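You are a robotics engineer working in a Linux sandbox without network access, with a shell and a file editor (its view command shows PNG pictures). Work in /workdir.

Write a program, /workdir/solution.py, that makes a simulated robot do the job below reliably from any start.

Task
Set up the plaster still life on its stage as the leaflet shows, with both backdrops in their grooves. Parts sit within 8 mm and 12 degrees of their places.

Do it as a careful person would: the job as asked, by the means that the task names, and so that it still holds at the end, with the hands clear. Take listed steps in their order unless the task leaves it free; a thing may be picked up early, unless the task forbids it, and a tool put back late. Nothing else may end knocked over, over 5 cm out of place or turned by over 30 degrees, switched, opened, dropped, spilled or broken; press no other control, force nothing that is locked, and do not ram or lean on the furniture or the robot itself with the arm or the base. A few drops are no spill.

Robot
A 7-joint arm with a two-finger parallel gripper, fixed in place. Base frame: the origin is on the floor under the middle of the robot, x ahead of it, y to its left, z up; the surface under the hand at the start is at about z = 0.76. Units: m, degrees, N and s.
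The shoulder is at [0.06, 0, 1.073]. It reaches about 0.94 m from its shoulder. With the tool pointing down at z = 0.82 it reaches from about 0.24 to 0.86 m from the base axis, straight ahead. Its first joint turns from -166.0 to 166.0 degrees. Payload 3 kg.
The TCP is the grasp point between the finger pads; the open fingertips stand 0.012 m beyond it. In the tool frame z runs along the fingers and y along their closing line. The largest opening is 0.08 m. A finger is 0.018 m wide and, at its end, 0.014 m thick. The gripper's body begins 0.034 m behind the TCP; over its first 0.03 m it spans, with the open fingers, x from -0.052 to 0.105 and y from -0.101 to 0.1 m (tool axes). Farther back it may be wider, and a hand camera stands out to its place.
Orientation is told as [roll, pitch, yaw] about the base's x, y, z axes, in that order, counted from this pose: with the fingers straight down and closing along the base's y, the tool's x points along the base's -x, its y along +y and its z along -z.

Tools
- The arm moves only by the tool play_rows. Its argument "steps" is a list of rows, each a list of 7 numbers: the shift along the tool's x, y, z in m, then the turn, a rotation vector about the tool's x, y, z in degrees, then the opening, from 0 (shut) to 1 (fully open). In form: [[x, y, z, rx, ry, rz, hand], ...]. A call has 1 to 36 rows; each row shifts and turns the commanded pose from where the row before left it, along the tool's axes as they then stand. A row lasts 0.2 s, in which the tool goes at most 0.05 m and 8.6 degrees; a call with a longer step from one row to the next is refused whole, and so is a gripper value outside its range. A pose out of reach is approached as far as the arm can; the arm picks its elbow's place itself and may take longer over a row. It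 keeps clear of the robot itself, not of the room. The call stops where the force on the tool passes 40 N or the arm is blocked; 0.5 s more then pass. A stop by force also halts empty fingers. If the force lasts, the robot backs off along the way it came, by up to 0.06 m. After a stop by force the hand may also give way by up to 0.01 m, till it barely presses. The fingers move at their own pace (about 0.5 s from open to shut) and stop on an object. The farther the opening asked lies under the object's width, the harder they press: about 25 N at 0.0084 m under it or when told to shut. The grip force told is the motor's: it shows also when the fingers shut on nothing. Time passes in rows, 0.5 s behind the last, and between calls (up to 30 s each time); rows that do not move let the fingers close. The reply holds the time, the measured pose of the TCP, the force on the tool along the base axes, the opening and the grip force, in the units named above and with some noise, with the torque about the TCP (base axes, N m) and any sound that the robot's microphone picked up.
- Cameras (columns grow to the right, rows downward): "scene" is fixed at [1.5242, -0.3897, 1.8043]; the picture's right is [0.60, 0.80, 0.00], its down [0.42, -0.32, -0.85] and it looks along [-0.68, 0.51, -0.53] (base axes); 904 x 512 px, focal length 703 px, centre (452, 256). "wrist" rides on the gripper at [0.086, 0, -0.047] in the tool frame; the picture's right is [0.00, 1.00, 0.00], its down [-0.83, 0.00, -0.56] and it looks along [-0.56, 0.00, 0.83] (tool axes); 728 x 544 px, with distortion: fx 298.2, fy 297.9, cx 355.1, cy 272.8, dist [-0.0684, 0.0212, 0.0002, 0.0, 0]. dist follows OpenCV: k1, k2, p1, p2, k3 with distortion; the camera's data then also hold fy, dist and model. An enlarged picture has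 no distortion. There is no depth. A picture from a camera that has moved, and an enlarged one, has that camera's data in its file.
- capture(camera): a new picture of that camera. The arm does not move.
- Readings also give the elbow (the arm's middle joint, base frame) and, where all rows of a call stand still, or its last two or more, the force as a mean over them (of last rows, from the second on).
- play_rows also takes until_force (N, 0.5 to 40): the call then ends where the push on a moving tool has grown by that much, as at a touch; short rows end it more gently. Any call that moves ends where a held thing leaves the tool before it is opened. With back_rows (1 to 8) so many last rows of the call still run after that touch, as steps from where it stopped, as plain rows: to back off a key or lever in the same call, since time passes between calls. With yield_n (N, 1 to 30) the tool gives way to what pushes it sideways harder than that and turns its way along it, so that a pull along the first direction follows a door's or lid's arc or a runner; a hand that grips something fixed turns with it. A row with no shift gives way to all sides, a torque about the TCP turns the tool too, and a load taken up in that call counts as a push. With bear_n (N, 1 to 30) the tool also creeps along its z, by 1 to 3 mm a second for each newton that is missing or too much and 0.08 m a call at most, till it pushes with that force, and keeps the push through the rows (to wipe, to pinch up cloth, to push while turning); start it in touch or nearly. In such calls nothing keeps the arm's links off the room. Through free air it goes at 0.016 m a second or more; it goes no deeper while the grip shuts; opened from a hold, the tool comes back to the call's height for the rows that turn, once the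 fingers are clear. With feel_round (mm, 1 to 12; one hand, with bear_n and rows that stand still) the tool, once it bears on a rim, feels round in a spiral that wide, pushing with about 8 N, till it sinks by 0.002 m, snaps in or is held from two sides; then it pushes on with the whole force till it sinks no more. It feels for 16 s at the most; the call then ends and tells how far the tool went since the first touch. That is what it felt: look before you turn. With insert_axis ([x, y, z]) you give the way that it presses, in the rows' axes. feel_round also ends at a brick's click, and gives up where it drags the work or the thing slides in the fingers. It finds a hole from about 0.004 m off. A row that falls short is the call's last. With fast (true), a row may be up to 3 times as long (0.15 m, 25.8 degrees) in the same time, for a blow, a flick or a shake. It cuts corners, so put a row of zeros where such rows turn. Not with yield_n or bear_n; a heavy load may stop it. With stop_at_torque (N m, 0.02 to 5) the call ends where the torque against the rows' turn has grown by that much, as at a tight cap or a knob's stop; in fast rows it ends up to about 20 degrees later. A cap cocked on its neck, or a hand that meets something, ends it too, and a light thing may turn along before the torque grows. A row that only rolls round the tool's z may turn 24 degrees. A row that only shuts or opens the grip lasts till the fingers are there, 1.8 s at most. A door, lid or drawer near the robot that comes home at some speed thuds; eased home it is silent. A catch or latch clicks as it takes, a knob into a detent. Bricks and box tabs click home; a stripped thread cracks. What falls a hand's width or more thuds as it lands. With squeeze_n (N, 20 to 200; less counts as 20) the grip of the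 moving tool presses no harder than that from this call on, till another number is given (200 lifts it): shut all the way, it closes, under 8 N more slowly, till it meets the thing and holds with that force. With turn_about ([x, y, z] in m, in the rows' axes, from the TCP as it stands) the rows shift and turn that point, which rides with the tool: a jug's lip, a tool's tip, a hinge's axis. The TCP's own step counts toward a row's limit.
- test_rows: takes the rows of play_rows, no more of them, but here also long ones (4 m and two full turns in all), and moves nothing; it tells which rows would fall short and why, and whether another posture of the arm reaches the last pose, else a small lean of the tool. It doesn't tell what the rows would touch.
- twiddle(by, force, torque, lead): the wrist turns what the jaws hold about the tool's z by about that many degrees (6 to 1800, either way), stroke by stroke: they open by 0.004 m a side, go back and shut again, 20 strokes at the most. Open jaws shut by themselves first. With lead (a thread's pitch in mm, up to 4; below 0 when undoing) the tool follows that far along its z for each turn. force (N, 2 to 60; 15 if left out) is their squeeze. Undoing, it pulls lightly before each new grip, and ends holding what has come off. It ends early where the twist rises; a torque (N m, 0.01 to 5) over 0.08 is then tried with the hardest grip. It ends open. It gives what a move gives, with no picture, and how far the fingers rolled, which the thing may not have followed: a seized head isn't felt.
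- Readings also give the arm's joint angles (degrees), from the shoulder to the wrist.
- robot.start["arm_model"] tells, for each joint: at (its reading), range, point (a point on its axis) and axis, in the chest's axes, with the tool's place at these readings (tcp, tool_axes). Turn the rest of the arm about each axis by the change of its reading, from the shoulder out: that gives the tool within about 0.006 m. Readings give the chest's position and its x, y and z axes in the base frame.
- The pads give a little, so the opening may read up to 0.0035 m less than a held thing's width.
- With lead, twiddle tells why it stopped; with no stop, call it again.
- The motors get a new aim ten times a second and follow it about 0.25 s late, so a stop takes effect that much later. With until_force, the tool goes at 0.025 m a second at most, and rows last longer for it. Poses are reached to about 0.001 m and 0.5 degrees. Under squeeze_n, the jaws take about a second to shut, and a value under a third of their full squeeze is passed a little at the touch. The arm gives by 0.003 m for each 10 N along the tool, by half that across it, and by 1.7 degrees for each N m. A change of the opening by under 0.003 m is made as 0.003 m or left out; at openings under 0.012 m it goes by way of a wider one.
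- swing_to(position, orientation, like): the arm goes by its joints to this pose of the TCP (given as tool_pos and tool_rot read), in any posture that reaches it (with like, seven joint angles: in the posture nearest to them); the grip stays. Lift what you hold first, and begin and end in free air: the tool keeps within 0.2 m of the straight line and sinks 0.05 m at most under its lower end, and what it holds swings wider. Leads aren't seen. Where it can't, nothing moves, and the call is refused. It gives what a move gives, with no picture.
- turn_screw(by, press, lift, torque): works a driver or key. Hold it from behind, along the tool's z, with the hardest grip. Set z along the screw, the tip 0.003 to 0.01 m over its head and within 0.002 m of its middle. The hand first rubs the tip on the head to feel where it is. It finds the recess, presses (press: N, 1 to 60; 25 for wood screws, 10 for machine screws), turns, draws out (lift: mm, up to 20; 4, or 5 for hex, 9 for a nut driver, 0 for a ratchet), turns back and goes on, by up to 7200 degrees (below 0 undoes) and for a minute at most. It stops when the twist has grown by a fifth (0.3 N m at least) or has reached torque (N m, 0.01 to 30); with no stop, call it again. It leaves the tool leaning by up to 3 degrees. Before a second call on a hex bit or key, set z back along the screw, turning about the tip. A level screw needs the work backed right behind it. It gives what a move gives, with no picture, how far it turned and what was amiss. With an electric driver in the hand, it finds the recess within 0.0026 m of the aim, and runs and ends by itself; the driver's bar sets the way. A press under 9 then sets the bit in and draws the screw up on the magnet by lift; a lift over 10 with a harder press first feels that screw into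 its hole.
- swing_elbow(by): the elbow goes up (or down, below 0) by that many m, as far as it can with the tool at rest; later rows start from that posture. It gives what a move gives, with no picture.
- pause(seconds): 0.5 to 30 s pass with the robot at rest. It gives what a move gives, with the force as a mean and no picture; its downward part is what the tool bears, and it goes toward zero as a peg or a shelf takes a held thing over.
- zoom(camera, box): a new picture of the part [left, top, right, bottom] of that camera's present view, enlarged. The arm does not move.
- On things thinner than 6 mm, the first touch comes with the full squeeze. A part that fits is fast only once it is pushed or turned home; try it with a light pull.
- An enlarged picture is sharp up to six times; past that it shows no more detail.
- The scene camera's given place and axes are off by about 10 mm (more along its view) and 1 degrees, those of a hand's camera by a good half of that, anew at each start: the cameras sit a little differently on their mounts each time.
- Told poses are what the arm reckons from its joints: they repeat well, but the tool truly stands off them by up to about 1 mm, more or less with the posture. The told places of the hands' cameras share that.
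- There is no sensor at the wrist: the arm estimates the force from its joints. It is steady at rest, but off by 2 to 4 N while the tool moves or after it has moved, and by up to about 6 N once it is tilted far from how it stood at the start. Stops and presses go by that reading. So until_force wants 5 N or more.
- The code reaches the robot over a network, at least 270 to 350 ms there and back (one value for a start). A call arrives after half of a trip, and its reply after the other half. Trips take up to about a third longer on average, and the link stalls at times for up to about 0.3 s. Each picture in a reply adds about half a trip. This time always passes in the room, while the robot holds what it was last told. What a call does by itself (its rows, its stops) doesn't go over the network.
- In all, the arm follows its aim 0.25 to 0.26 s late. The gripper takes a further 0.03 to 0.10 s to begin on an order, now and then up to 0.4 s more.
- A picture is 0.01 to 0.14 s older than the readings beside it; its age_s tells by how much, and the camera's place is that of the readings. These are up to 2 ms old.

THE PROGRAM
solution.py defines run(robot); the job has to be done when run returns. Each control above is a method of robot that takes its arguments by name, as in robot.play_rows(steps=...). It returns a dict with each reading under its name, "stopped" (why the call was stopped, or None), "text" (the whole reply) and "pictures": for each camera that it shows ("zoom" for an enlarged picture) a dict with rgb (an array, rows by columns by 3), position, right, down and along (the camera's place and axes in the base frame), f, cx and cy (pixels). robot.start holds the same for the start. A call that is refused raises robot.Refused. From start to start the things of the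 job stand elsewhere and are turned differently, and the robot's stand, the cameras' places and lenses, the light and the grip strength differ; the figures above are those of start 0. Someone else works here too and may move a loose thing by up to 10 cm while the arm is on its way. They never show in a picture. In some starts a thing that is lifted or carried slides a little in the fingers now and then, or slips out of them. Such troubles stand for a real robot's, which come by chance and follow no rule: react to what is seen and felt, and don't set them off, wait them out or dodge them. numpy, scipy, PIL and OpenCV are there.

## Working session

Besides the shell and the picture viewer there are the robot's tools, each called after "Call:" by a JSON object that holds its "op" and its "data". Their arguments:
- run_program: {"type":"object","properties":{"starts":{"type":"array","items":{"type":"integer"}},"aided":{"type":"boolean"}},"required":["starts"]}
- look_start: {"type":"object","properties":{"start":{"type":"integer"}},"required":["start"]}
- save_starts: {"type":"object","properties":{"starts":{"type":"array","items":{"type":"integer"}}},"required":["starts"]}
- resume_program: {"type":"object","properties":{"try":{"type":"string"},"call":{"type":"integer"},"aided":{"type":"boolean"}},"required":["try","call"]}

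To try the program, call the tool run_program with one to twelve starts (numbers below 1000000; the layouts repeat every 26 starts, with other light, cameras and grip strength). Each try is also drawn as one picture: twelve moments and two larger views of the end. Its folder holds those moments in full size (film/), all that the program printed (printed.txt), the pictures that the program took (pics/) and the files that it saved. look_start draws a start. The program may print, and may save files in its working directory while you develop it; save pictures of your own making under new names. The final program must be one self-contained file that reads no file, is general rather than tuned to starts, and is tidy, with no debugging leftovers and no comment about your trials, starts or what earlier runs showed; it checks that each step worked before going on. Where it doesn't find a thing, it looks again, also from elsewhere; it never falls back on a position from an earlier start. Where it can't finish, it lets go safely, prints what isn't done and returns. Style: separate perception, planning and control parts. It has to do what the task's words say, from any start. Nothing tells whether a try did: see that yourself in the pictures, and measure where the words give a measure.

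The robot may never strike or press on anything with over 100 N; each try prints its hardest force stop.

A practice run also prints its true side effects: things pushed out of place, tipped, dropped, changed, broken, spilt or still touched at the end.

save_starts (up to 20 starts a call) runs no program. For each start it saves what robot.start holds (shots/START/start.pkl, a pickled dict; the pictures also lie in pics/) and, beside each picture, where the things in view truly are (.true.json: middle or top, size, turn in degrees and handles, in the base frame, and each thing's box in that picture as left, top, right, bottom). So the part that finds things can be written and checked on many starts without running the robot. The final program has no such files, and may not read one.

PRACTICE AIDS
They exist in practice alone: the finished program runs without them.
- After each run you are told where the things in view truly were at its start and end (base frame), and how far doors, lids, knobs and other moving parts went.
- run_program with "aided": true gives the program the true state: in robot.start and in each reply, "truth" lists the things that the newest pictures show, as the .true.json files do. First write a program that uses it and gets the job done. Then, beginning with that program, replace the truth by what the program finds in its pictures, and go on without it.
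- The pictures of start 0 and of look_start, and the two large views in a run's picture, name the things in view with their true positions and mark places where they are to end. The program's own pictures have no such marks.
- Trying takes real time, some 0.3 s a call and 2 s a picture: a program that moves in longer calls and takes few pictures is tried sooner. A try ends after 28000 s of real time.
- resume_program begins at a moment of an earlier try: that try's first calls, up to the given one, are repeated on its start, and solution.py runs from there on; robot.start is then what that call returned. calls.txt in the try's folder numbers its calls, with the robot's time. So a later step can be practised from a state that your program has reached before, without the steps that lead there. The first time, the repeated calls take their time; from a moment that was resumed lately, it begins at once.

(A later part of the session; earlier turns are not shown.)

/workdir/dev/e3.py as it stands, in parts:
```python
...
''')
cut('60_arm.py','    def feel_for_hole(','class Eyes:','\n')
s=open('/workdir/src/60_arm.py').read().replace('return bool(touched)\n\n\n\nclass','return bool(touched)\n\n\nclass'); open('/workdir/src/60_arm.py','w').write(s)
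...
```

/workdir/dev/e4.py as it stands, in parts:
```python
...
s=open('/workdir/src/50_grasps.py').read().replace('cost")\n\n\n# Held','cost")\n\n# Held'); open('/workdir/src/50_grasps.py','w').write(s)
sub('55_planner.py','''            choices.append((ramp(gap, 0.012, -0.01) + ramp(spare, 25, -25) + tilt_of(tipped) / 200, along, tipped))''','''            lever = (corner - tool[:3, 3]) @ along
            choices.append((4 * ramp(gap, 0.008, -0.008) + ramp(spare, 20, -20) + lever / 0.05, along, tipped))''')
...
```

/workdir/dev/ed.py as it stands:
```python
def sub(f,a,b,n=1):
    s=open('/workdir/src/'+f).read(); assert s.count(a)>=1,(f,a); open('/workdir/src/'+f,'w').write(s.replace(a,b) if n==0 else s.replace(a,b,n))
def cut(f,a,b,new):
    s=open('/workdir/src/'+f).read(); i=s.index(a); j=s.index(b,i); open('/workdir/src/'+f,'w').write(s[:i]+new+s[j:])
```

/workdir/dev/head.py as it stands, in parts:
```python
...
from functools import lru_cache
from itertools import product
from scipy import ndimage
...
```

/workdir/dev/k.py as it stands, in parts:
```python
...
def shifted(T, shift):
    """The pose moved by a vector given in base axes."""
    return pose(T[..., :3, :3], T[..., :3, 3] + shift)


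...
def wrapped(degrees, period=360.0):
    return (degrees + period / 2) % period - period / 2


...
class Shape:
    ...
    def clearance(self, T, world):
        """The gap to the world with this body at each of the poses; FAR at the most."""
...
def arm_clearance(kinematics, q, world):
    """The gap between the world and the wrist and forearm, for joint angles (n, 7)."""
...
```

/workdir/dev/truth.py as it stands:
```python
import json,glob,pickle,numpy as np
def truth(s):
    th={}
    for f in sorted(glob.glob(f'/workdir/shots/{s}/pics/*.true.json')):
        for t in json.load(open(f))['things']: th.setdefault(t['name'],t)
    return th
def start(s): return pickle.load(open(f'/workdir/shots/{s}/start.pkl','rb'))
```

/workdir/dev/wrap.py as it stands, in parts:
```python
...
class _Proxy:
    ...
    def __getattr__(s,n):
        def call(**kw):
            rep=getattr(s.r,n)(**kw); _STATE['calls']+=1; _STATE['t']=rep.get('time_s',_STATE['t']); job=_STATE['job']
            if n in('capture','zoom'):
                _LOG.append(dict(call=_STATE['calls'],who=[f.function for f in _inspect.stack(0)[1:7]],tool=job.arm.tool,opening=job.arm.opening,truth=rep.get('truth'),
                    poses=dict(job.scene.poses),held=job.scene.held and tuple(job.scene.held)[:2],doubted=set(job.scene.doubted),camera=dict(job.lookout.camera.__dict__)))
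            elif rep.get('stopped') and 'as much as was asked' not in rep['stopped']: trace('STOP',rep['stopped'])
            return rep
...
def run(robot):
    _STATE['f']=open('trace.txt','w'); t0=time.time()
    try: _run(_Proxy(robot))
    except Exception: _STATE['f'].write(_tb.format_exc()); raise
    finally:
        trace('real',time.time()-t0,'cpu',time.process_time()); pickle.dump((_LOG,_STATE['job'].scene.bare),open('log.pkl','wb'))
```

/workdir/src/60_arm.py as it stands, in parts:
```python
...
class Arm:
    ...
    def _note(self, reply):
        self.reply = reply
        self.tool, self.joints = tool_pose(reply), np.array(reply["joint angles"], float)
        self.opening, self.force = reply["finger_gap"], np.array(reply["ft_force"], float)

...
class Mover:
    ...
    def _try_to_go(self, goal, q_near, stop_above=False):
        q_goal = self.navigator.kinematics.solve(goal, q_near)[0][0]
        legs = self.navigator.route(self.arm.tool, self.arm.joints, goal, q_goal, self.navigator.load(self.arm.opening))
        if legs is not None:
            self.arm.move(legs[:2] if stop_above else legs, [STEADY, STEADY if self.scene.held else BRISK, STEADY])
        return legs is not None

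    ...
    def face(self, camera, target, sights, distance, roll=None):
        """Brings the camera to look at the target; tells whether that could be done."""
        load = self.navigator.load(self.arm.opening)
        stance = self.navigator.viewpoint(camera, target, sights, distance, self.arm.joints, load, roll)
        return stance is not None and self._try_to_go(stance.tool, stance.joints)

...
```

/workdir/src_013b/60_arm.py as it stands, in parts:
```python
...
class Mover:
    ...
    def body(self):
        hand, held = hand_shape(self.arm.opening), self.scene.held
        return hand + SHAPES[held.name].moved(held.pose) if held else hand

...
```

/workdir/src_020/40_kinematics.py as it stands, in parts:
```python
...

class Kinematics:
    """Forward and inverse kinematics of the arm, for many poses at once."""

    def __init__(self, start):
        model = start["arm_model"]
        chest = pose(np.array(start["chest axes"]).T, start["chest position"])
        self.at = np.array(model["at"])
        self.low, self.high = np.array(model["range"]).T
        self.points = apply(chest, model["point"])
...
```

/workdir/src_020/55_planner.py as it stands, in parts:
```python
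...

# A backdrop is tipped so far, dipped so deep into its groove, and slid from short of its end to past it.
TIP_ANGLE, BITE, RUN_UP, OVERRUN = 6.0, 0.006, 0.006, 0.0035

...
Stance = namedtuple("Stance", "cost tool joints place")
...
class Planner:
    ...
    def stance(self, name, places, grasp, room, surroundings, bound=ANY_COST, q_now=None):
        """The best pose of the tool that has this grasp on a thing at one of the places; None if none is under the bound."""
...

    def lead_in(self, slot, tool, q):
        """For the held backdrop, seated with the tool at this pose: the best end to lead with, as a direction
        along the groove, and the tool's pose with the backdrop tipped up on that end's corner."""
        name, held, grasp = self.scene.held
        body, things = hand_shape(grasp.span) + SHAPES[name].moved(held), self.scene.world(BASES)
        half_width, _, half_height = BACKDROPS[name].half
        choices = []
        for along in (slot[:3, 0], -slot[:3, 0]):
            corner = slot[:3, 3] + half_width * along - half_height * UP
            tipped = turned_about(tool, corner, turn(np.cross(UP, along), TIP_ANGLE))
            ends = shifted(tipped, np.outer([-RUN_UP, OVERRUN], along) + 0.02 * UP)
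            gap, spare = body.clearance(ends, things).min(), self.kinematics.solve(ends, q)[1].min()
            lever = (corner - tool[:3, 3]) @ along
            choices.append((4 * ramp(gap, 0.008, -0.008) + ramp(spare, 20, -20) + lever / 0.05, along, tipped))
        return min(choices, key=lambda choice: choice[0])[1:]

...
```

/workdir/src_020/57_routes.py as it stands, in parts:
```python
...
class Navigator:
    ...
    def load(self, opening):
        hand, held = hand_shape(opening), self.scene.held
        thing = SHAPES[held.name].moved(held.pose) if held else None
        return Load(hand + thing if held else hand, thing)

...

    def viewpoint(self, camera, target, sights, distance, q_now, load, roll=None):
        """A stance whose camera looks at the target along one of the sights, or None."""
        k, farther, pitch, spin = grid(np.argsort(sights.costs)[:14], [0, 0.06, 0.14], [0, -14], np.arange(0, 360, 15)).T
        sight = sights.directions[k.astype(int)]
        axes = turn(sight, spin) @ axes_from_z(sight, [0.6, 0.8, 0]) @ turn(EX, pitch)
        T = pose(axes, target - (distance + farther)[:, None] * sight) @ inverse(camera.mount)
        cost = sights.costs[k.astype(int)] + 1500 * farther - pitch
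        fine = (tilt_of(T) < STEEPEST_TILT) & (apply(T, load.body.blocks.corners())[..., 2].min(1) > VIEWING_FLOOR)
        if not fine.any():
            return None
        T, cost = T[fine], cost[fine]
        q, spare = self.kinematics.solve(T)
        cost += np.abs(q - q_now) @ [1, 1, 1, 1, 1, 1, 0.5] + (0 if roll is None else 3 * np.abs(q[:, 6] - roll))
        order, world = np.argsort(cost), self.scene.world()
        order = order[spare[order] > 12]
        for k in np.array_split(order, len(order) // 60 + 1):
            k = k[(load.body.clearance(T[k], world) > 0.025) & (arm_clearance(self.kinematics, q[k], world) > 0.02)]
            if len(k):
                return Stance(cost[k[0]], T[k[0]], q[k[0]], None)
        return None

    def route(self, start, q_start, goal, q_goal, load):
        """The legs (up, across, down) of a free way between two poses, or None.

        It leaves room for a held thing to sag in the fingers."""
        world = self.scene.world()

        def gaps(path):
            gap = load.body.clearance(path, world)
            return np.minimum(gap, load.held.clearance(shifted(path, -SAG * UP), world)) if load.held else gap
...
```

```bash
cd /workdir; cat src/80_job.py
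```

```text
# ======================================================================================
# Control: handling the things
# ======================================================================================

CARRY_HOVER = 0.045
BESIDE_GROOVE = 0.008
MOST_SLIDE = 0.005
LOOSE_OPENING = 0.01
GROOVE_TRIES = (0.0, 0.002, -0.002, 0.004, -0.004)

# How far a corner is pressed on, and drawn to either side, to find a groove that it has missed.
SWEEPS = ((0.0015, 0.004), (0.0025, 0.0065))


class Hands:
    """Takes things, carries them, sets them down and pushes them."""

    def __init__(self, mover, planner, lookout):
        self.arm, self.mover, self.planner, self.lookout, self.scene = mover.arm, mover, planner, lookout, mover.scene

    def check_base(self, T):
        """Makes sure of the stage or the cast board if the pose is on it; tells whether it was where it had been."""
        return all(self.lookout.confirm(base) for base in BASES if self.scene.is_over(base, T))

    def take(self, name, plan):
        """Goes above a thing, checks that it is still there, grips it, checks the grip and lifts it."""
        grasp, grip = plan.grasp, inverse(plan.pick.place) @ plan.pick.tool
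        self.arm.set_opening(grasp.span + 2 * FINGER_ROOM)
        self.mover.go(plan.pick, HOVER)
        if not (self.lookout.confirm(name) if name in PARTS else self.check_base(plan.pick.place)):
            raise Setback(f"the {name} is not where it was")
        alike = self.scene.poses[name] @ SYMMETRIES[name]
        tool = alike[np.argmin(pose_gap(alike, plan.pick.place)[1])] @ grip
        self.mover.slide(shifted(tool, 0.045 * way_out(tool)))
        self.mover.slide(tool)
        self.arm.settle(tool)
        off = inverse(self.arm.tool) @ tool
        self.arm.set_opening(0.0)
        trace("grip", name, self.arm.opening, grasp.width, self.arm.force)
        if abs(self.arm.opening - grasp.width) > 0.006 or self.arm.opening < 0.002:
            self.scene.doubted.add(name)
            raise Setback(f"the fingers did not close on the {name} as expected")
        self.scene.held = Held(name, pose(None, off[:3, 3] * [1, 0, 1]) @ inverse(grasp.tool), grasp)
        del self.scene.poses[name]
        self.arm.move([shifted(self.arm.tool, 0.016 * UP), shifted(self.arm.tool, CARRY_HOVER * UP)], [0.004, SLOW])

    def holds(self):
        return self.scene.held is not None and self.arm.opening > max(0.002, 0.4 * self.scene.held.grasp.width)

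    def check_hold(self):
        if not self.holds():
            raise Setback(f"the {self.scene.held.name} slipped out of the fingers")

    def release(self, T):
        """Lets go of the held thing, which should be at this pose."""
        name, _, grasp = self.scene.held
        self.scene.held = None
        self.scene.put(name, T)
        self.arm.set_opening(max(self.arm.opening, grasp.span) + 2 * RELEASE_ROOM)
        self.mover.rise(HOVER)

    def anchored(self, T):
        """A function that gives this pose anew when the stage or the cast board under it has been measured anew."""
        for base in BASES:
            if self.scene.is_over(base, T):
                local = inverse(self.scene.poses[base]) @ T
                return lambda: self.scene.poses[base] @ local
        return lambda: T

    def carry_to(self, target):
        """Brings the held thing above its target, checking that on the way; gives the tool's pose at the target."""
        name, held, grasp = self.scene.held
        grasp = grasp._replace(tool=inverse(held))
        for _ in range(3):
            around = self.planner.surroundings()
            stance = self.planner.stance(name, only(target()), grasp, RELEASE_ROOM, around, q_now=self.arm.joints)
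            if stance is None:
                raise Setback(f"the {name} can't be set down as it is held")
            trace("carry", stance.cost, tilt_of(stance.tool), stance.joints[3])
            grip = inverse(stance.place) @ stance.tool
            for stop_above in (True, False):
                self.mover.go(stance._replace(tool=target() @ grip), CARRY_HOVER, stop_above)
                self.check_hold()
                arrived = pose_gap(target() @ grip, self.arm.tool)[0] < CARRY_HOVER + 0.005
                if not self.check_base(target()):
                    break
                if arrived:
                    return target() @ grip
        raise Setback(f"the place for the {name} could not be made sure of")

    def set_down(self, target):
        """Lowers the held part till it stands on something, and lets go."""
        name = self.scene.held.name
        tool = self.carry_to(target)
        self.mover.slide(shifted(tool, 0.035 * UP), 0.004)
        self.arm.settle(shifted(tool, 0.035 * UP))
        touched = self.arm.lower(tool[2, 3], 0.009)
        trace("set down", (self.arm.tool - tool)[:3, 3] * 1000, self.arm.force, touched)
        self.check_hold()
        if not touched:
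            self.scene.doubted.update({RESTS_ON.get(name)} & set(self.scene.poses))
            raise Setback(f"there was nothing to set the {name} on")
        self.release(target())

    def insert(self, slot):
        """Sets the held backdrop into a groove, and lets go.

        One corner goes in first and is slid to the groove's end; then the other one is swung down."""
        name = self.scene.held.name
        for attempt, aside in enumerate(GROOVE_TRIES):
            seated = shifted(self.carry_to(slot), aside * slot()[:3, 1])
            along, tipped = self.planner.lead_in(slot(), seated, self.arm.joints)
            short = shifted(tipped, -(1 + 0.75 * attempt) * RUN_UP * along)
            top = self.touch_beside(slot(), short)
            if top is not None and top > GROOVE_DEPTH + MOST_SLIDE:
                self.regrip(slot(), seated, top)
                top = self.touch_beside(slot(), short)
            if top is not None and self.dip(shifted(short, top * UP), slot()[:3, 1]):
                over = OVERRUN * along + (top - BITE) * UP
                self.arm.move([shifted(tipped, over), shifted(seated, over)], 0.003)
                floor = shifted(seated, OVERRUN / 2 * along + (top - GROOVE_DEPTH) * UP)
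                self.arm.follow([floor, shifted(floor, -0.003 * UP)], CREEP, until_force=TOUCH_FORCE)
                trace("down", (inverse(slot()) @ self.arm.tool - inverse(slot()) @ floor)[:3, 3] * 1000, self.arm.force)
                self.check_hold()
                return self.release(slot())
            self.arm.move([shifted(self.arm.tool, (seated[2, 3] + CARRY_HOVER - self.arm.tool[2, 3]) * UP)], SLOW)
        raise Setback(f"the {name} did not go into its groove")

    def touch_beside(self, slot, tool, height=CARRY_HOVER):
        """Touches down next to a groove, from this height; gives how far above the pose the tool then is, or None."""
        base = self.scene.poses["stage" if self.scene.is_over("stage", slot) else "board"]
        inward = slot[:3, 1] * np.sign((base - slot)[:3, 3] @ slot[:3, 1])
        self.mover.slide(shifted(tool, BESIDE_GROOVE * inward + height * UP), 0.004)
        touched = self.arm.lower(tool[2, 3] + GROOVE_DEPTH, 0.015)
        self.check_hold()
        trace("beside", (self.arm.tool - tool)[2, 3] * 1000, touched)
        return (self.arm.tool - tool)[2, 3] if touched else None

    def regrip(self, slot, seated, top):
        """Squares up a backdrop that has slid down: lets it stand between the loosened fingers, and grips it anew."""
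        top = self.touch_beside(slot, seated, top + 0.02)
        if top is not None:
            self.arm.loosen(LOOSE_OPENING, shifted(self.arm.tool, (GROOVE_DEPTH - top) * UP))
            self.arm.set_opening(0.0)
            trace("regrip", (self.arm.tool - seated)[2, 3] * 1000, self.arm.opening, self.arm.force)
            self.check_hold()

    def dip(self, mouth, across):
        """Given the tool's pose with a corner at a groove's mouth: tells whether that could be lowered into it."""
        above, inside = shifted(mouth, 0.003 * UP), shifted(mouth, -BITE * UP)
        self.arm.move([shifted(self.arm.tool, 0.003 * UP), above], 0.004)
        self.arm.settle(above, 0.0004)
        for sweep in (*SWEEPS, None):
            self.arm.follow([inside], CREEP, until_force=TOUCH_FORCE)
            trace("dip", (self.arm.tool - mouth)[:3, 3] @ across * 1000, (self.arm.tool - mouth)[2, 3] * 1000, self.arm.force)
            self.check_hold()
            if self.arm.tool[2, 3] < inside[2, 3] + 0.002:
                return True
            if sweep:
                press, width = sweep
                self.arm.follow([shifted(mouth, side * width * across - press * UP) for side in (0, 1, -1, 0)], CREEP)
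        return False

    def put(self, T):
        """Puts the held thing at this pose."""
        (self.insert if self.scene.held.name in BACKDROPS else self.set_down)(self.anchored(T))

    def shove(self, push, force):
        """Lowers the fingertips beside a thing, pushes it, and draws back and up."""
        self.mover.slide(push.tool)
        self.arm.follow([push.end], 0.003, until_force=force)
        back = shifted(self.arm.tool, 0.006 * unit((push.tool - push.end)[:3, 3]))
        self.arm.move([back, shifted(back, HOVER * UP)], SLOW)

    def let_go(self):
        """After a setback: puts aside what the hand still holds, opens it and draws it up."""
        if self.holds():
            try:
                self.put_back()
            except Setback as setback:
                print(f"Setback: {setback}.")
        if self.scene.held:
            name, held, _ = self.scene.held
            if self.holds():
                self.arm.lower(TABLE + 0.06, 0.05)
            T = self.arm.tool @ held
            self.release(pose(turn(UP, yaw_of(T)), np.append(T[:2, 3], BOARD_TOP + HALF_HEIGHT[name])))
            self.scene.doubted.add(name)
        else:
            if self.arm.hand == 0 and self.arm.opening > 0.002:
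                self.arm.set_opening(self.arm.opening + 2 * FINGER_ROOM)
            if self.arm.tool[2, 3] < VIEWING_FLOOR + 0.03:
                self.mover.rise(HOVER)

    def put_back(self):
        name, held, grasp = self.scene.held
        self.mover.rise(0.03)
        rests = self.planner.rests(name)
        stance = self.planner.stance(name, rests, grasp._replace(tool=inverse(held)), RELEASE_ROOM, self.planner.surroundings())
        if stance is None and name in LYING:
            rests = self.planner.lying_rests(name)
            stance = self.planner.stance(name, rests, grasp._replace(tool=inverse(held)), RELEASE_ROOM, self.planner.surroundings())
        if stance is None:
            raise Setback(f"there is no place to put the {name} aside")
        self.put(stance.place)


# ======================================================================================
# The job
# ======================================================================================

PLACE_DISTANCE, PLACE_ANGLE = 0.006, 9.0
STAGE_ALLOWANCE = 0.045
MOST_STEPS, MOST_SETBACKS = 50, 14


class Job:
    """Sets up the still life, step by step as the leaflet shows."""

    def __init__(self, robot):
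        kinematics = Kinematics(robot.start)
        self.scene, self.arm = Scene(), Arm(robot)
        self.planner = Planner(kinematics, self.scene)
        self.mover = Mover(self.arm, Navigator(kinematics, self.scene))
        self.lookout = Lookout(Eyes(robot, self.arm), self.mover)
        self.hands = Hands(self.mover, self.planner, self.lookout)
        self.stage_judged_at, self.stage_pushed_by = None, np.zeros(3)

    def in_place(self, name):
        """Whether a thing was in its place when it was last seen."""
        if name not in self.scene.poses or "stage" not in self.scene.poses:
            return False
        distance, angle = misplacement(name, self.scene.poses[name], self.scene.goal(name))
        if name in BACKDROPS:
            return distance < 0.004 and angle < 1.0
        return distance < PLACE_DISTANCE and angle < PLACE_ANGLE

    def to_do(self):
        return [name for name in PLACES if not self.in_place(name) or name in self.scene.doubted]

    def run(self):
        """Works till all is seen to be in place, or till it has no more tries."""
        self.lookout.survey()
        setbacks, trouble_at = 0, None
        for _ in range(MOST_STEPS):
            try:
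                if trouble_at is not None:
                    self.lookout.look_back(trouble_at)
                    trouble_at = None
                if self.to_do():
                    self.step(self.to_do()[0])
                if not self.to_do():
                    self.lookout.inspect()
                if not self.to_do():
                    return
            except Setback as setback:
                print(f"Setback: {setback}.")
                setbacks, trouble_at = setbacks + 1, self.arm.tool[:3, 3]
                self.hands.let_go()
                if setbacks > MOST_SETBACKS:
                    return

    def step(self, name):
        """One move toward a thing's being in its place."""
        trace("STEP", name)
        for other in PLACES:
            may_be_covered = other in PARTS and any(self.scene.slot_of(plate) is None for plate in BACKDROPS)
            if not self.scene.knows(other) and not may_be_covered:
                self.lookout.examine(other)
        self.bring_stage_near()
        if self.in_place(name):
            return
        stranded = self.planner.stranded_by(name, self.to_do())
        if stranded:
            return self.move(stranded, Planner.way_aside)
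        if name != "cube" or not self.cube_is_pushable():
            self.move(name, Planner.way_to_stage)
        if name == "cube" and self.cube_is_pushable():
            self.push_cube()

    def move(self, name, way, depth=0):
        """Moves a thing by a way of the planner's, or first what hinders that; and checks where it ends."""
        self.arm.set_opening(FULL_OPENING)
        self.lookout.examine(name)
        plan = way(self.planner, name, self.arm.joints)
        if plan is None:
            hindrance = self.planner.hindrance(name, way) if depth < 2 else None
            trace("hindrance", name, hindrance)
            if hindrance is None:
                raise Setback(f"there is no way to move the {name}")
            return self.move(hindrance, Planner.way_aside, depth + 1)
        trace("plan", name, self.scene.is_over("stage", plan.target), plan.cost, plan.grasp.tool[:3, 3] * 1000,
              tilt_of(plan.pick.tool), plan.pick.joints[3], angle_between(plan.target[:3, 2], UP))
        target = self.hands.anchored(plan.target)
        self.hands.take(name, plan)
        self.hands.put(target())
        self.arm.set_opening(FULL_OPENING)
        self.lookout.examine(name)
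        trace("placed", name, misplacement(name, self.scene.poses[name], target()))

    def bring_stage_near(self):
        """Pushes the stage toward the robot if the steps to come would be out of easy reach."""
        start = self.scene.poses["stage"]
        if self.stage_judged_at is not None and pose_gap(start, self.stage_judged_at)[0] < 0.008:
            return
        wish = self.planner.stage_wish(self.to_do(), STAGE_ALLOWANCE - np.linalg.norm(self.stage_pushed_by))
        trace("wish", wish)
        for _ in range(0 if wish is None else 6):
            before = self.scene.poses["stage"]
            rest = wish - (before - start)[:3, 3]
            push = self.planner.stage_push(rest) if rest @ unit(wish) > 0.006 else None
            if push is None or push.tool is None:
                break
            trace("stage push", push.cost, (push.end - push.tool)[:3, 3] * 1000, tilt_of(push.tool), push.joints[3])
            self.arm.set_opening(push.opening)
            self.mover.go(push, HOVER)
            if not self.hands.check_base(before):
                return self.bring_stage_near()
            self.hands.shove(push, 25.0)
            self.lookout.search_base("stage")
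            self.stage_pushed_by += (self.scene.poses["stage"] - before)[:3, 3]
            if pose_gap(self.scene.poses["stage"], before)[0] < 0.002:
                break
        self.stage_judged_at = self.scene.poses["stage"]

    def cube_is_pushable(self):
        """Whether the cube stands on the stage, in line before its square."""
        goal, cube = self.scene.goal("cube"), self.scene.poses["cube"]
        side, short, height = apply(inverse(goal), cube[:3, 3])
        return (-0.11 < short < -0.002 and abs(side) < 0.005 - 0.3 * short and abs(height) < 0.006
                and misplacement("cube", cube, goal)[1] < 25 and self.planner.room_at("cube", np.array([cube, goal])).min() > 0)

    def push_cube(self):
        """Slides the cube into the corner between the backdrops, where the hand has no room to hold it."""
        self.arm.set_opening(FULL_OPENING)
        for _ in range(4):
            goal, cube = self.scene.goal("cube"), self.scene.poses["cube"]
            if pose_gap(cube, goal)[0] > 0.03:
                goal = shifted(goal, -0.018 * goal[:3, 1])
            push = self.planner.cube_push(cube, goal, self.arm.joints)
            if not np.isfinite(push.cost):
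                raise Setback("the cube can't be pushed to its place")
            self.mover.go(push, HOVER)
            if not (self.hands.check_base(goal) and self.lookout.confirm("cube")):
                raise Setback("the cube is not where it was")
            self.hands.shove(push, GUARD_FORCE)
            self.scene.put("cube", goal)
            self.lookout.examine("cube")
            trace("pushed", (inverse(self.scene.goal("cube")) @ self.scene.poses["cube"])[:3, 3] * 1000)
            if not self.cube_is_pushable():
                return


def run(robot):
    job = Job(robot)
    try:
        job.run()
    except (Setback, Impasse) as reason:
        print(f"Gave up: {reason}.")
        with suppress(Setback, Impasse):
            job.hands.let_go()
    print("Not done: " + ", ".join(job.to_do()) + "." if job.to_do() else "The still life is set up.")
```

```bash
cd /workdir; ls runs/021_start14; head -c 1500 runs/021_start14/calls.txt; cat dev/d2.py; grep -n "" runs/021_start14/trace.txt | sed -n 1,60p
```

```text
calls.txt
film
film.png
log.pkl
pics
printed.txt
solution.py
trace.txt
1 3.8 s play_rows
2 4.1 s capture
3 8.6 s play_rows
4 8.9 s capture
5 18.7 s play_rows
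6 19.0 s zoom
7 25.5 s play_rows
8 25.8 s zoom
9 34.1 s play_rows
10 37.5 s play_rows
11 37.8 s zoom
12 40.7 s play_rows
13 41.0 s zoom
14 44.3 s play_rows
15 44.6 s zoom
16 52.1 s play_rows
17 52.4 s zoom
18 56.8 s play_rows
19 57.1 s zoom
20 64.5 s play_rows
21 64.8 s zoom
22 70.5 s play_rows
23 70.8 s zoom
24 91.2 s play_rows
25 93.2 s play_rows
26 93.5 s zoom
27 97.1 s play_rows
28 97.4 s zoom
29 102.1 s play_rows
30 102.4 s zoom
31 106.1 s play_rows
32 106.4 s zoom
33 111.0 s play_rows
34 114.6 s play_rows
35 115.0 s zoom
36 116.8 s play_rows
37 119.6 s play_rows
38 121.1 s play_rows
39 122.5 s play_rows
40 124.1 s play_rows
41 127.5 s play_rows
42 135.5 s play_rows
43 135.8 s zoom
44 139.6 s play_rows
45 139.9 s zoom
46 142.9 s play_rows
47 146.0 s play_rows
48 147.5 s play_rows
49 150.2 s play_rows
50 153.3 s play_rows
51 154.8 s play_rows
52 157.4 s play_rows
53 159.0 s play_rows
54 162.3 s play_rows
55 167.9 s play_rows
56 169.4 s play_rows
57 170.8 s play_rows
58 172.2 s play_rows
59 175.0 s play_rows
60 179.5 s play_rows
61 182.2 s play_rows
62 183.8 s play_rows
63 186.6 s play_rows
64 188.4 s play_rows
65 192.3 s play_rows
66 192.6 s zoom
67 198.0 s play_rows
68 198.3 s zoom
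69 205.4 s play_rows
70 205.7 s zoom
71 209.3 s play_rows
72 209.6 s zoom
73 212.2 s play_rows
74 215.3 s play_rows
75 215.6 s zoom
76 217.5 s play_rows
77 220.3 s play_rows
78 221.7 s play_rows
79 223.1 s pfrom lg import *
from truth import start
import time
L,b=load('021_start14'); e=next(x for x in L if x['call']==104)
sc=scene(e,b); K=Kinematics(start(14)); N=Navigator(K,sc)
cam=Camera.__new__(Camera); cam.__dict__.update(e['camera'])
q=K.solve(e['tool'])[0][0]; print(e['tool'][:3,3].round(3),q.round(),e['opening'])
name='narrow backdrop'; T=sc.poses[name]; pts=apply(T,SHAPES[name].points[::len(SHAPES[name].points)//40]); tg=pts.mean(0)
earlier=[unit(tg-view(e).eye)]
load_=N.load(e['opening'])
s=N.open_sights(pts,0.36,sc.screens([name]),earlier,T[:3,1])
st=N.viewpoint(cam,tg,s,0.36,q,load_); print(st.cost,st.tool[:3,3].round(3),st.joints.round(),tilt_of(st.tool))
t=time.time(); print(N.route(e['tool'],q,st.tool,st.joints,load_) is not None,time.time()-t)
share=np.linspace(0,1,40)[:,None]; J=q+share*(st.joints-q); R=K.forward(J)[0]
direct=pose(R[:,:3,:3],(1-share)*e['tool'][:3,3]+share*st.tool[:3,3])
qq,sp=K.solve(direct,J); print(sp.round()); print(qq[::5].round()); print(load_.body.clearance(direct,sc.world()).round(3))
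from scipy.optimize import least_squares
print('----')
for q3 in (-60,-40,-20,20,40,60):
    def f(x):
        F=K.forward(np.insert(x,2,q3))[0][0]; return np.append(F[:3,3]-e['tool'][:3,3],0.3*rotation_vector(F[:3,:3]@e['tool'][:3,:3].T))
    r=least_squares(f,np.delete(q,2)); q1=np.insert(r.x,2,q3)
    for earl in ([],earlier):
        s=N.open_sights(pts,0.36,sc.screens([name]),earl,T[:3,1])
        st=N.viewpoint(cam,tg,s,0.36,q1,load_)
        qg=K.solve(st.tool,st.joints)[0][0]
        t=time.time(); ok=N.route(e['tool'],q1,st.tool,qg,load_) is not None
        print(q1.round(),st.tool[:3,3].round(3),st.joints.round(),ok,round(time.time()-t,1))
1:   4    9s overview stage 0.651
2:   4    9s overview 0.544 0.297
3:  15   44s calibration 0.75 5 [-1.1,1.,-4.6]
4:  23   70s follow stage 4 1.81 [-0.1,-2.2,0.] 0.0909
5:  23   70s follow board 4 1.1 [-0.242,0.085,0.] 0.202
6:  23   70s seat wide backdrop [0.559,0.408,0.417,0.441] [1.49,0.368,0.]
7:  23   70s follow wide backdrop 4 1.6 [-0.,0.,0.] 2.96e-06
8:  23   70s seat narrow backdrop [0.684,0.397,0.379,0.405] [0.831,0.335,0.]
9:  23   70s follow narrow backdrop 4 1.95 [0.,-0.,0.] 2.96e-06
10:  23   70s spot prism 0.663 [0.281,0.624,0.801]
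11:  23   70s spot ball 0.642 [0.259,0.521,0.798]
12:  23   70s spot tube 0.693 [0.122,0.452,0.81]
13:  23   70s spot cube 0.625 [0.213,0.444,0.8]
14:  23   70s spot cone 0.515 [0.189,0.514,0.818]
15:  23   70s wish None
16:  28   97s follow board 2 0 [0.1,-9.7,0.] 0.00222
17:  32  106s search board 0.389 [1.,1.8]
18:  32  106s follow board 2 1.45 [0.049,-0.66,0.] 0.0745
19:  32  106s seat wide backdrop [0.659,0.467,0.458,0.551] [-1.333,-1.293,0.]
20:  32  106s follow wide backdrop 2 1.88 [0.,0.,0.] 0
21:  32  106s follow tube 2 1.43 [-1.1,-1.8,-0.8] 0.184
22:  32  106s follow prism 2 1.45 [-0.815,-1.17,-0.137] 0.986
23:  32  106s plan wide backdrop True 0.225 [63.,0.,43.] 0 115 0
24:  32  106s INJECT 14 0
25:  35  115s follow board 1 2.28 [-0.8,-2.3,0.] 0.141
26:  40  124s grip wide backdrop 0.0038 0.004 [0.4,1.8,-0.3]
27:  41  128s carry 0 0 116
28:  43  136s follow stage 1 2.58 [0.728,1.493,0.] 0.0235
29:  45  140s follow stage 1 2.49 [0.309,0.307,0.] 0.00181
30:  48  148s beside 25.6 True
31:  51  155s beside 25.8 True
32:  53  159s regrip 11.4 0.0038 [0.1,0.2,0.6]
33:  55  168s beside 11.3 True
34:  59  175s dip -0.118 -6.3 [-0.1,0.8,-1.4]
35:  61  182s down [0.194,-0.331,0.033] [-1.,0.7,2.2]
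36:  68  198s follow stage 2 1.9 [-2.,0.6,0.] 0.494
37:  68  198s seat wide backdrop [0.596,0.322,0.331,0.346] [-0.1,-2.,0.]
38:  68  198s follow wide backdrop 2 1.7 [0.,-0.,0.] 4.98e-06
39:  68  198s placed wide backdrop (1.24e-16,3.62e-06)
40:  72  209s seat narrow backdrop [0.64,0.385,0.046,0.388] [0.5,2.2,0.]
41:  72  209s follow narrow backdrop 2 1.83 [-0.,0.,0.] 0
42:  72  209s follow cone 2 1.48 [-0.5,1.5,0.2] 0.162
43:  72  209s follow ball 2 1.75 [-0.,1.8,-0.7] 0
44:  72  209s plan narrow backdrop True 0.0947 [-24.5,0.,43.] 0 120 0
45:  72  209s INJECT 25 6
46:  75  215s follow board 1 2.14 [-0.4,1.6,0.] 0.00497
47:  80  225s grip narrow backdrop 0.0034 0.004 [0.6,0.,-0.2]
48:  81  228s carry 0.0248 0 66.6
49:  83  237s follow stage 1 1.79 [-0.187,0.098,0.] 0.0074
50:  86  244s beside 39.2 True
51:  89  252s beside 40.6 True
52:  91  257s regrip 11.8 0.0034 [-0.6,0.2,0.4]
53:  93  266s beside 10.5 True
54:  97  273s dip 0.369 -5.9 [0.,-0.6,-0.6]
55:  99  280s down [2.2,0.7,7.1] [-0.2,-1.,-0.4]
56: 104  292s PRINT Setback there is no place to look from
57: 106  318s PRINT Setback there is no place to look from
58: 108  336s PRINT Setback there is no place to look from
59: 108  336s PRINT Setback there is no place to look from
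60: 108  336s PRINT Setback there is no place to look from
```

```bash
cd /workdir; cat dev/ed.py; cat dev/chk.py; cat dev/wrap_slide.py dev/wrap_ins.py; cat dev/tr.py; cat dev/lg.py
```

```text
def sub(f,a,b,n=1):
    s=open('/workdir/src/'+f).read(); assert s.count(a)>=1,(f,a); open('/workdir/src/'+f,'w').write(s.replace(a,b) if n==0 else s.replace(a,b,n))
def cut(f,a,b,new):
    s=open('/workdir/src/'+f).read(); i=s.index(a); j=s.index(b,i); open('/workdir/src/'+f,'w').write(s[:i]+new+s[j:])
"""reads the tool's reply (stdin) or the last truth in the logs (args) and measures the end state"""
import re,sys,numpy as np
P={'wide backdrop':(8.1,74.9,.836,0,180),'narrow backdrop':(-108,.9,.836,90,180),'plaster cube':(-48.1,22.9,.802,30,90),'plaster tube':(62.1,28.9,.812,0,0),'plaster cone':(-48.1,22.9,.866,0,0),'plaster ball':(62.1,28.9,.864,0,0),'plaster prism':(12,-44.2,.804,0,60)}
def judge(tag,th):
    if 'still-life stage' not in th: print(tag,'no stage'); return
    c,y=th['still-life stage']; a=np.radians(y); R=np.array([[np.cos(a),-np.sin(a)],[np.sin(a),np.cos(a)]]); out=[]; ok=True
    for n,(px,py,z,yaw,per) in P.items():
        if n not in th: out.append(n+' UNSEEN'); ok=False; continue
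        p,t=th[n]; d=np.linalg.norm(np.append(R.T@(p[:2]-c[:2])*1000-[px,py],(p[2]-z)*1000)); e=abs((t-y-yaw+per/2)%per-per/2) if per else 0
        bad=d>8 or e>12 or abs(p[2]-z)>.0025; ok&=not bad; out.append('%s %.1f%s%s'%(n.replace('plaster ','')[:5],d,'/%.0f'%e if per else '',' BAD' if bad else ''))
    print(tag,'OK ' if ok else 'FAIL',' | '.join(out))
if len(sys.argv)>1:
    import glob,pickle,os
    for pat in sys.argv[1:]:
      for d in sorted(glob.glob(f'/workdir/runs/{pat}*')):
        L,_=pickle.load(open(d+'/log.pkl','rb')); th={}
        for e in L:
            t=e['truth'] or []
            if isinstance(t,dict): t=[x for v in t.values() for x in (v if isinstance(v,list) else [])]
            for x in t:
                if isinstance(x,dict) and 'centre' in x: th[x['name']]=(np.array(x['centre']),x.get('yaw',x.get('turn',0)))
        judge(os.path.basename(d),th)
else:
    for line in sys.stdin:
        m=re.match(r'\s*(\d+)',line)
        th={n.strip():(np.array(eval(c)),float(y)) for n,c,y in re.findall(r'([a-z\- ]+) middle (\[[^\]]*\]), turned (-?[\d.]+)',line)}
        if th: judge(m.group(1) if m else '',th)

def _drill(self):
    self.lookout.survey(); self.bring_stage_near()
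    errs=[(14,0),(25,6),(25,-6),(20,10),(20,-10),(0,4),(0,-4),(30,0),(14,-3),(14,3)]
    k=int(abs(self.scene.poses['stage'][0,3])*1000)%10; errs=iter(errs[k:]+errs[:k]+[(0,0)]*30)
    real=self.hands.take
    def take(name,plan):
        dz,rot=next(errs) if fresh.pop() else (0,0); fresh.append(False)
        dz=min(dz,(0.07-plan.grasp.tool[2,3])*1000+7); trace('INJECT',dz,rot)
        T=plan.pick.tool; T=shifted(turned_about(T,T[:3,3],turn(plan.pick.place[:3,1],rot*(1 if dz>10 else 0.6))),dz/1000*UP)
        real(name,plan._replace(pick=plan.pick._replace(tool=T)))
    self.hands.take=take
    for name,way,i in [(n,w,i) for w,i in ((Planner.way_to_stage,0),(Planner.way_aside,1),(Planner.way_to_stage,0)) for n in BACKDROPS]:
        fresh=[True]
        for _ in range(3):
            try: self.move(name,way)
            except Setback as s: print('Setback',s); self.hands.let_go(); continue
            d,a=misplacement(name,self.scene.poses[name],self.scene.slots(name)[i])
            if d<0.004 and a<1: break
Job.run=_drill

def _drill(self):
    self.lookout.survey(); self.bring_stage_near()
    errs=iter([(0,0),(0,0),(2.5,1),(-2.5,-1),(0,1.5),(0,-1.5),(2,2.5),(-2,-2.5)]+[(0,0)]*9)
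    real=self.hands.insert
    def insert(slot):
        e=np.append(next(errs),0)/1000; trace('INJECT',e*1000)
        real(lambda: shifted(slot(),self.scene.poses['stage'][:3,:3]@(e if 'wide' in name else e[[1,0,2]])) if self.scene.is_over('stage',slot()) else shifted(slot(),self.scene.poses['board'][:3,:3]@e))
        self.scene.put(name,slot())
    self.hands.insert=insert
    for name,way in [(n,w) for w in (Planner.way_to_stage,Planner.way_aside)*2+(Planner.way_to_stage,) for n in BACKDROPS]:
        try: self.move(name,way)
        except Setback as s: print('Setback',s); self.hands.let_go()
Job.run=_drill
import sys,re
# tr.py RUN from to [drop-regex]
run=sys.argv[1].replace('_','_start'); a,b=int(sys.argv[2]),int(sys.argv[3]); drop=sys.argv[4] if len(sys.argv)>4 else 'carry|follow stage 1'
out=[];last=None
for l in open(f'/workdir/runs/{run}/trace.txt'):
    m=re.match(r' *(\d+) +\d+s (.*)',l)
    if not m: out.append(l.rstrip()); continue
    c=int(m[1])
    if a<=c<=b and not re.search(drop,m[2]):
        t=m[2].replace(' backdrop','').replace('follow ','f.')
        t=re.sub(r'-?\d+\.\d+(e-\d+)?',lambda x:'%.2g'%float(x[0]) if abs(float(x[0]))>=.05 and abs(float(x[0]))<100 and 'spot' not in t else ('0' if abs(float(x[0]))<.0005 else x[0]),t)
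        if c!=last: out.append(f'{c}: {t}')
        else: out[-1]+=' | '+t
        last=c
print('\n'.join(out))
from k import *
from pics import picture
import glob,os
NAMES={'plaster cube':'cube','plaster tube':'tube','plaster cone':'cone','plaster ball':'ball','plaster prism':'prism','wide backdrop':'wide backdrop','narrow backdrop':'narrow backdrop','still-life stage':'stage','cast board':'board','still-life leaflet':'leaflet'}
def load(run):
    d=glob.glob(f'/workdir/runs/{run}*')[0] if not os.path.isdir(f'/workdir/runs/{run}') else f'/workdir/runs/{run}'
    L,bare=pickle.load(open(d+'/log.pkl','rb'))
    fs=sorted((f for f in glob.glob(d+'/pics/*.png') if not os.path.basename(f).startswith('000_')),key=lambda f:int(os.path.basename(f).split('_')[0]))
    assert len(fs)==len(L),(len(fs),len(L))
    for e,f in zip(L,fs): e['file']=f
    return L,bare
def things(e):
    t=e['truth'] or []
    if isinstance(t,dict): t=[x for v in t.values() for x in (v if isinstance(v,list) else [])]
    return {NAMES.get(x['name'],x['name']):x for x in t if isinstance(x,dict) and 'name' in x}
def view(e,camera=None):
    if camera is None:
        camera=Camera.__new__(Camera); camera.__dict__.update(e['camera'])
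    return View(picture(e['file']),camera,e['tool'],e['opening'])
def scene(e,bare=None):
    s=Scene(); s.poses=dict(e['poses']); s.held=e['held'] and Held(*(tuple(e['held'])+(None,))[:3]); s.doubted=set(e.get('doubted',()))
    if bare is not None: s.bare=bare
    return s
```

```bash
cd /workdir/dev; cat > e.py <<'EOF'
from ed import *
sub('40_kinematics.py','''class Kinematics:''','''def unmirrored(q):
    """Joint angles for the same posture that have the third joint within a quarter turn of zero."""
    if abs(q[2]) <= 90:
        return q
    return np.concatenate([[wrapped(q[0] + 180), -q[1], wrapped(q[2] + 180)], q[3:]])


class Kinematics:''')
sub('60_arm.py','np.array(reply["joint angles"], float)','unmirrored(np.array(reply["joint angles"], float))')
cut('57_routes.py','    def viewpoint(self','        k, farther','''    def viewpoints(self, camera, target, sights, distance, q_now, load, roll=None):
        """Stances, unlike each other and the best first, whose camera looks at the target along one of the sights."""
''')
sub('57_routes.py','''        if not fine.any():
            return None
''','''        if not fine.any():
            return
''')
cut('57_routes.py','        for k in np.array_split(order','    def route(','''        given = []
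        for k in np.array_split(order, len(order) // 60 + 1):
            clear = (load.body.clearance(T[k], world) > 0.025) & (arm_clearance(self.kinematics, q[k], world) > 0.02)
            for i in k[clear]:
                if all(np.abs(q[i] - other).max() > 30 for other in given):
                    given.append(q[i])
                    yield Stance(cost[i], T[i], q[i], None)

''')
sub('60_arm.py','''        stance = self.navigator.viewpoint(camera, target, sights, distance, self.arm.joints, load, roll)
        return stance is not None and self._try_to_go(stance.tool, stance.joints)''','''        stances = self.navigator.viewpoints(camera, target, sights, distance, self.arm.joints, load, roll)
        return any(self._try_to_go(stance.tool, stance.joints) for stance in islice(stances, 3))''')
sub('55_planner.py','''# A backdrop is tipped so far, dipped so deep into its groove, and slid from short of its end to past it.
TIP_ANGLE, BITE, RUN_UP, OVERRUN = 6.0, 0.006, 0.006, 0.0035''','''# A backdrop is tipped so far, dipped so deep into its groove, and slid on till so far past its end.
TIP_ANGLE, BITE, OVERRUN = 6.0, 0.006, 0.0035''')
sub('55_planner.py','def lead_in(self, slot, tool, q):','def lead_in(self, slot, tool, q, run_up):')
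sub('55_planner.py','[-RUN_UP, OVERRUN]','[-run_up, OVERRUN]')
sub('80_job.py','''GROOVE_TRIES = (0.0, 0.002, -0.002, 0.004, -0.004)
''','''
# How far to the side of a groove, and how far short of its end, a backdrop's corner is aimed at each try.
GROOVE_TRIES = ((0.0, 0.006), (0.002, 0.014), (-0.002, 0.026), (0.004, 0.038), (-0.004, 0.038))
''')
sub('80_job.py','for attempt, aside in enumerate(GROOVE_TRIES):','for aside, run_up in GROOVE_TRIES:')
sub('80_job.py','seated, self.arm.joints)\n            short = shifted(tipped, -(1 + 0.75 * attempt) * RUN_UP * along)','seated, self.arm.joints, run_up)\n            short = shifted(tipped, -run_up * along)')
EOF
python e.py; sed -i 's/from itertools import product/from itertools import islice, product/' head.py
python - <<'EOF'
s=open('/workdir/dev/wrap.py').read()
s=s.replace("""            if n in('capture','zoom'):""","""            if n not in('capture','zoom') and 'joint angles' in rep: _STATE['j'].write('%d %s %s\\n'%(_STATE['calls'],np.round(rep['joint angles']).astype(int).tolist(),rep['tool_pos'])); _STATE['j'].flush()
            if n in('capture','zoom'):""")
s=s.replace("_STATE['f']=open('trace.txt','w');","_STATE['f']=open('trace.txt','w'); _STATE['j']=open('joints.txt','w');")
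open('/workdir/dev/wrap.py','w').write(s)
EOF
grep -n "RUN_UP\b\|viewpoint(" ../src/*; sh x.sh wrap.py; cd ..; python -c "import solution"
```

```text
(no output)
```

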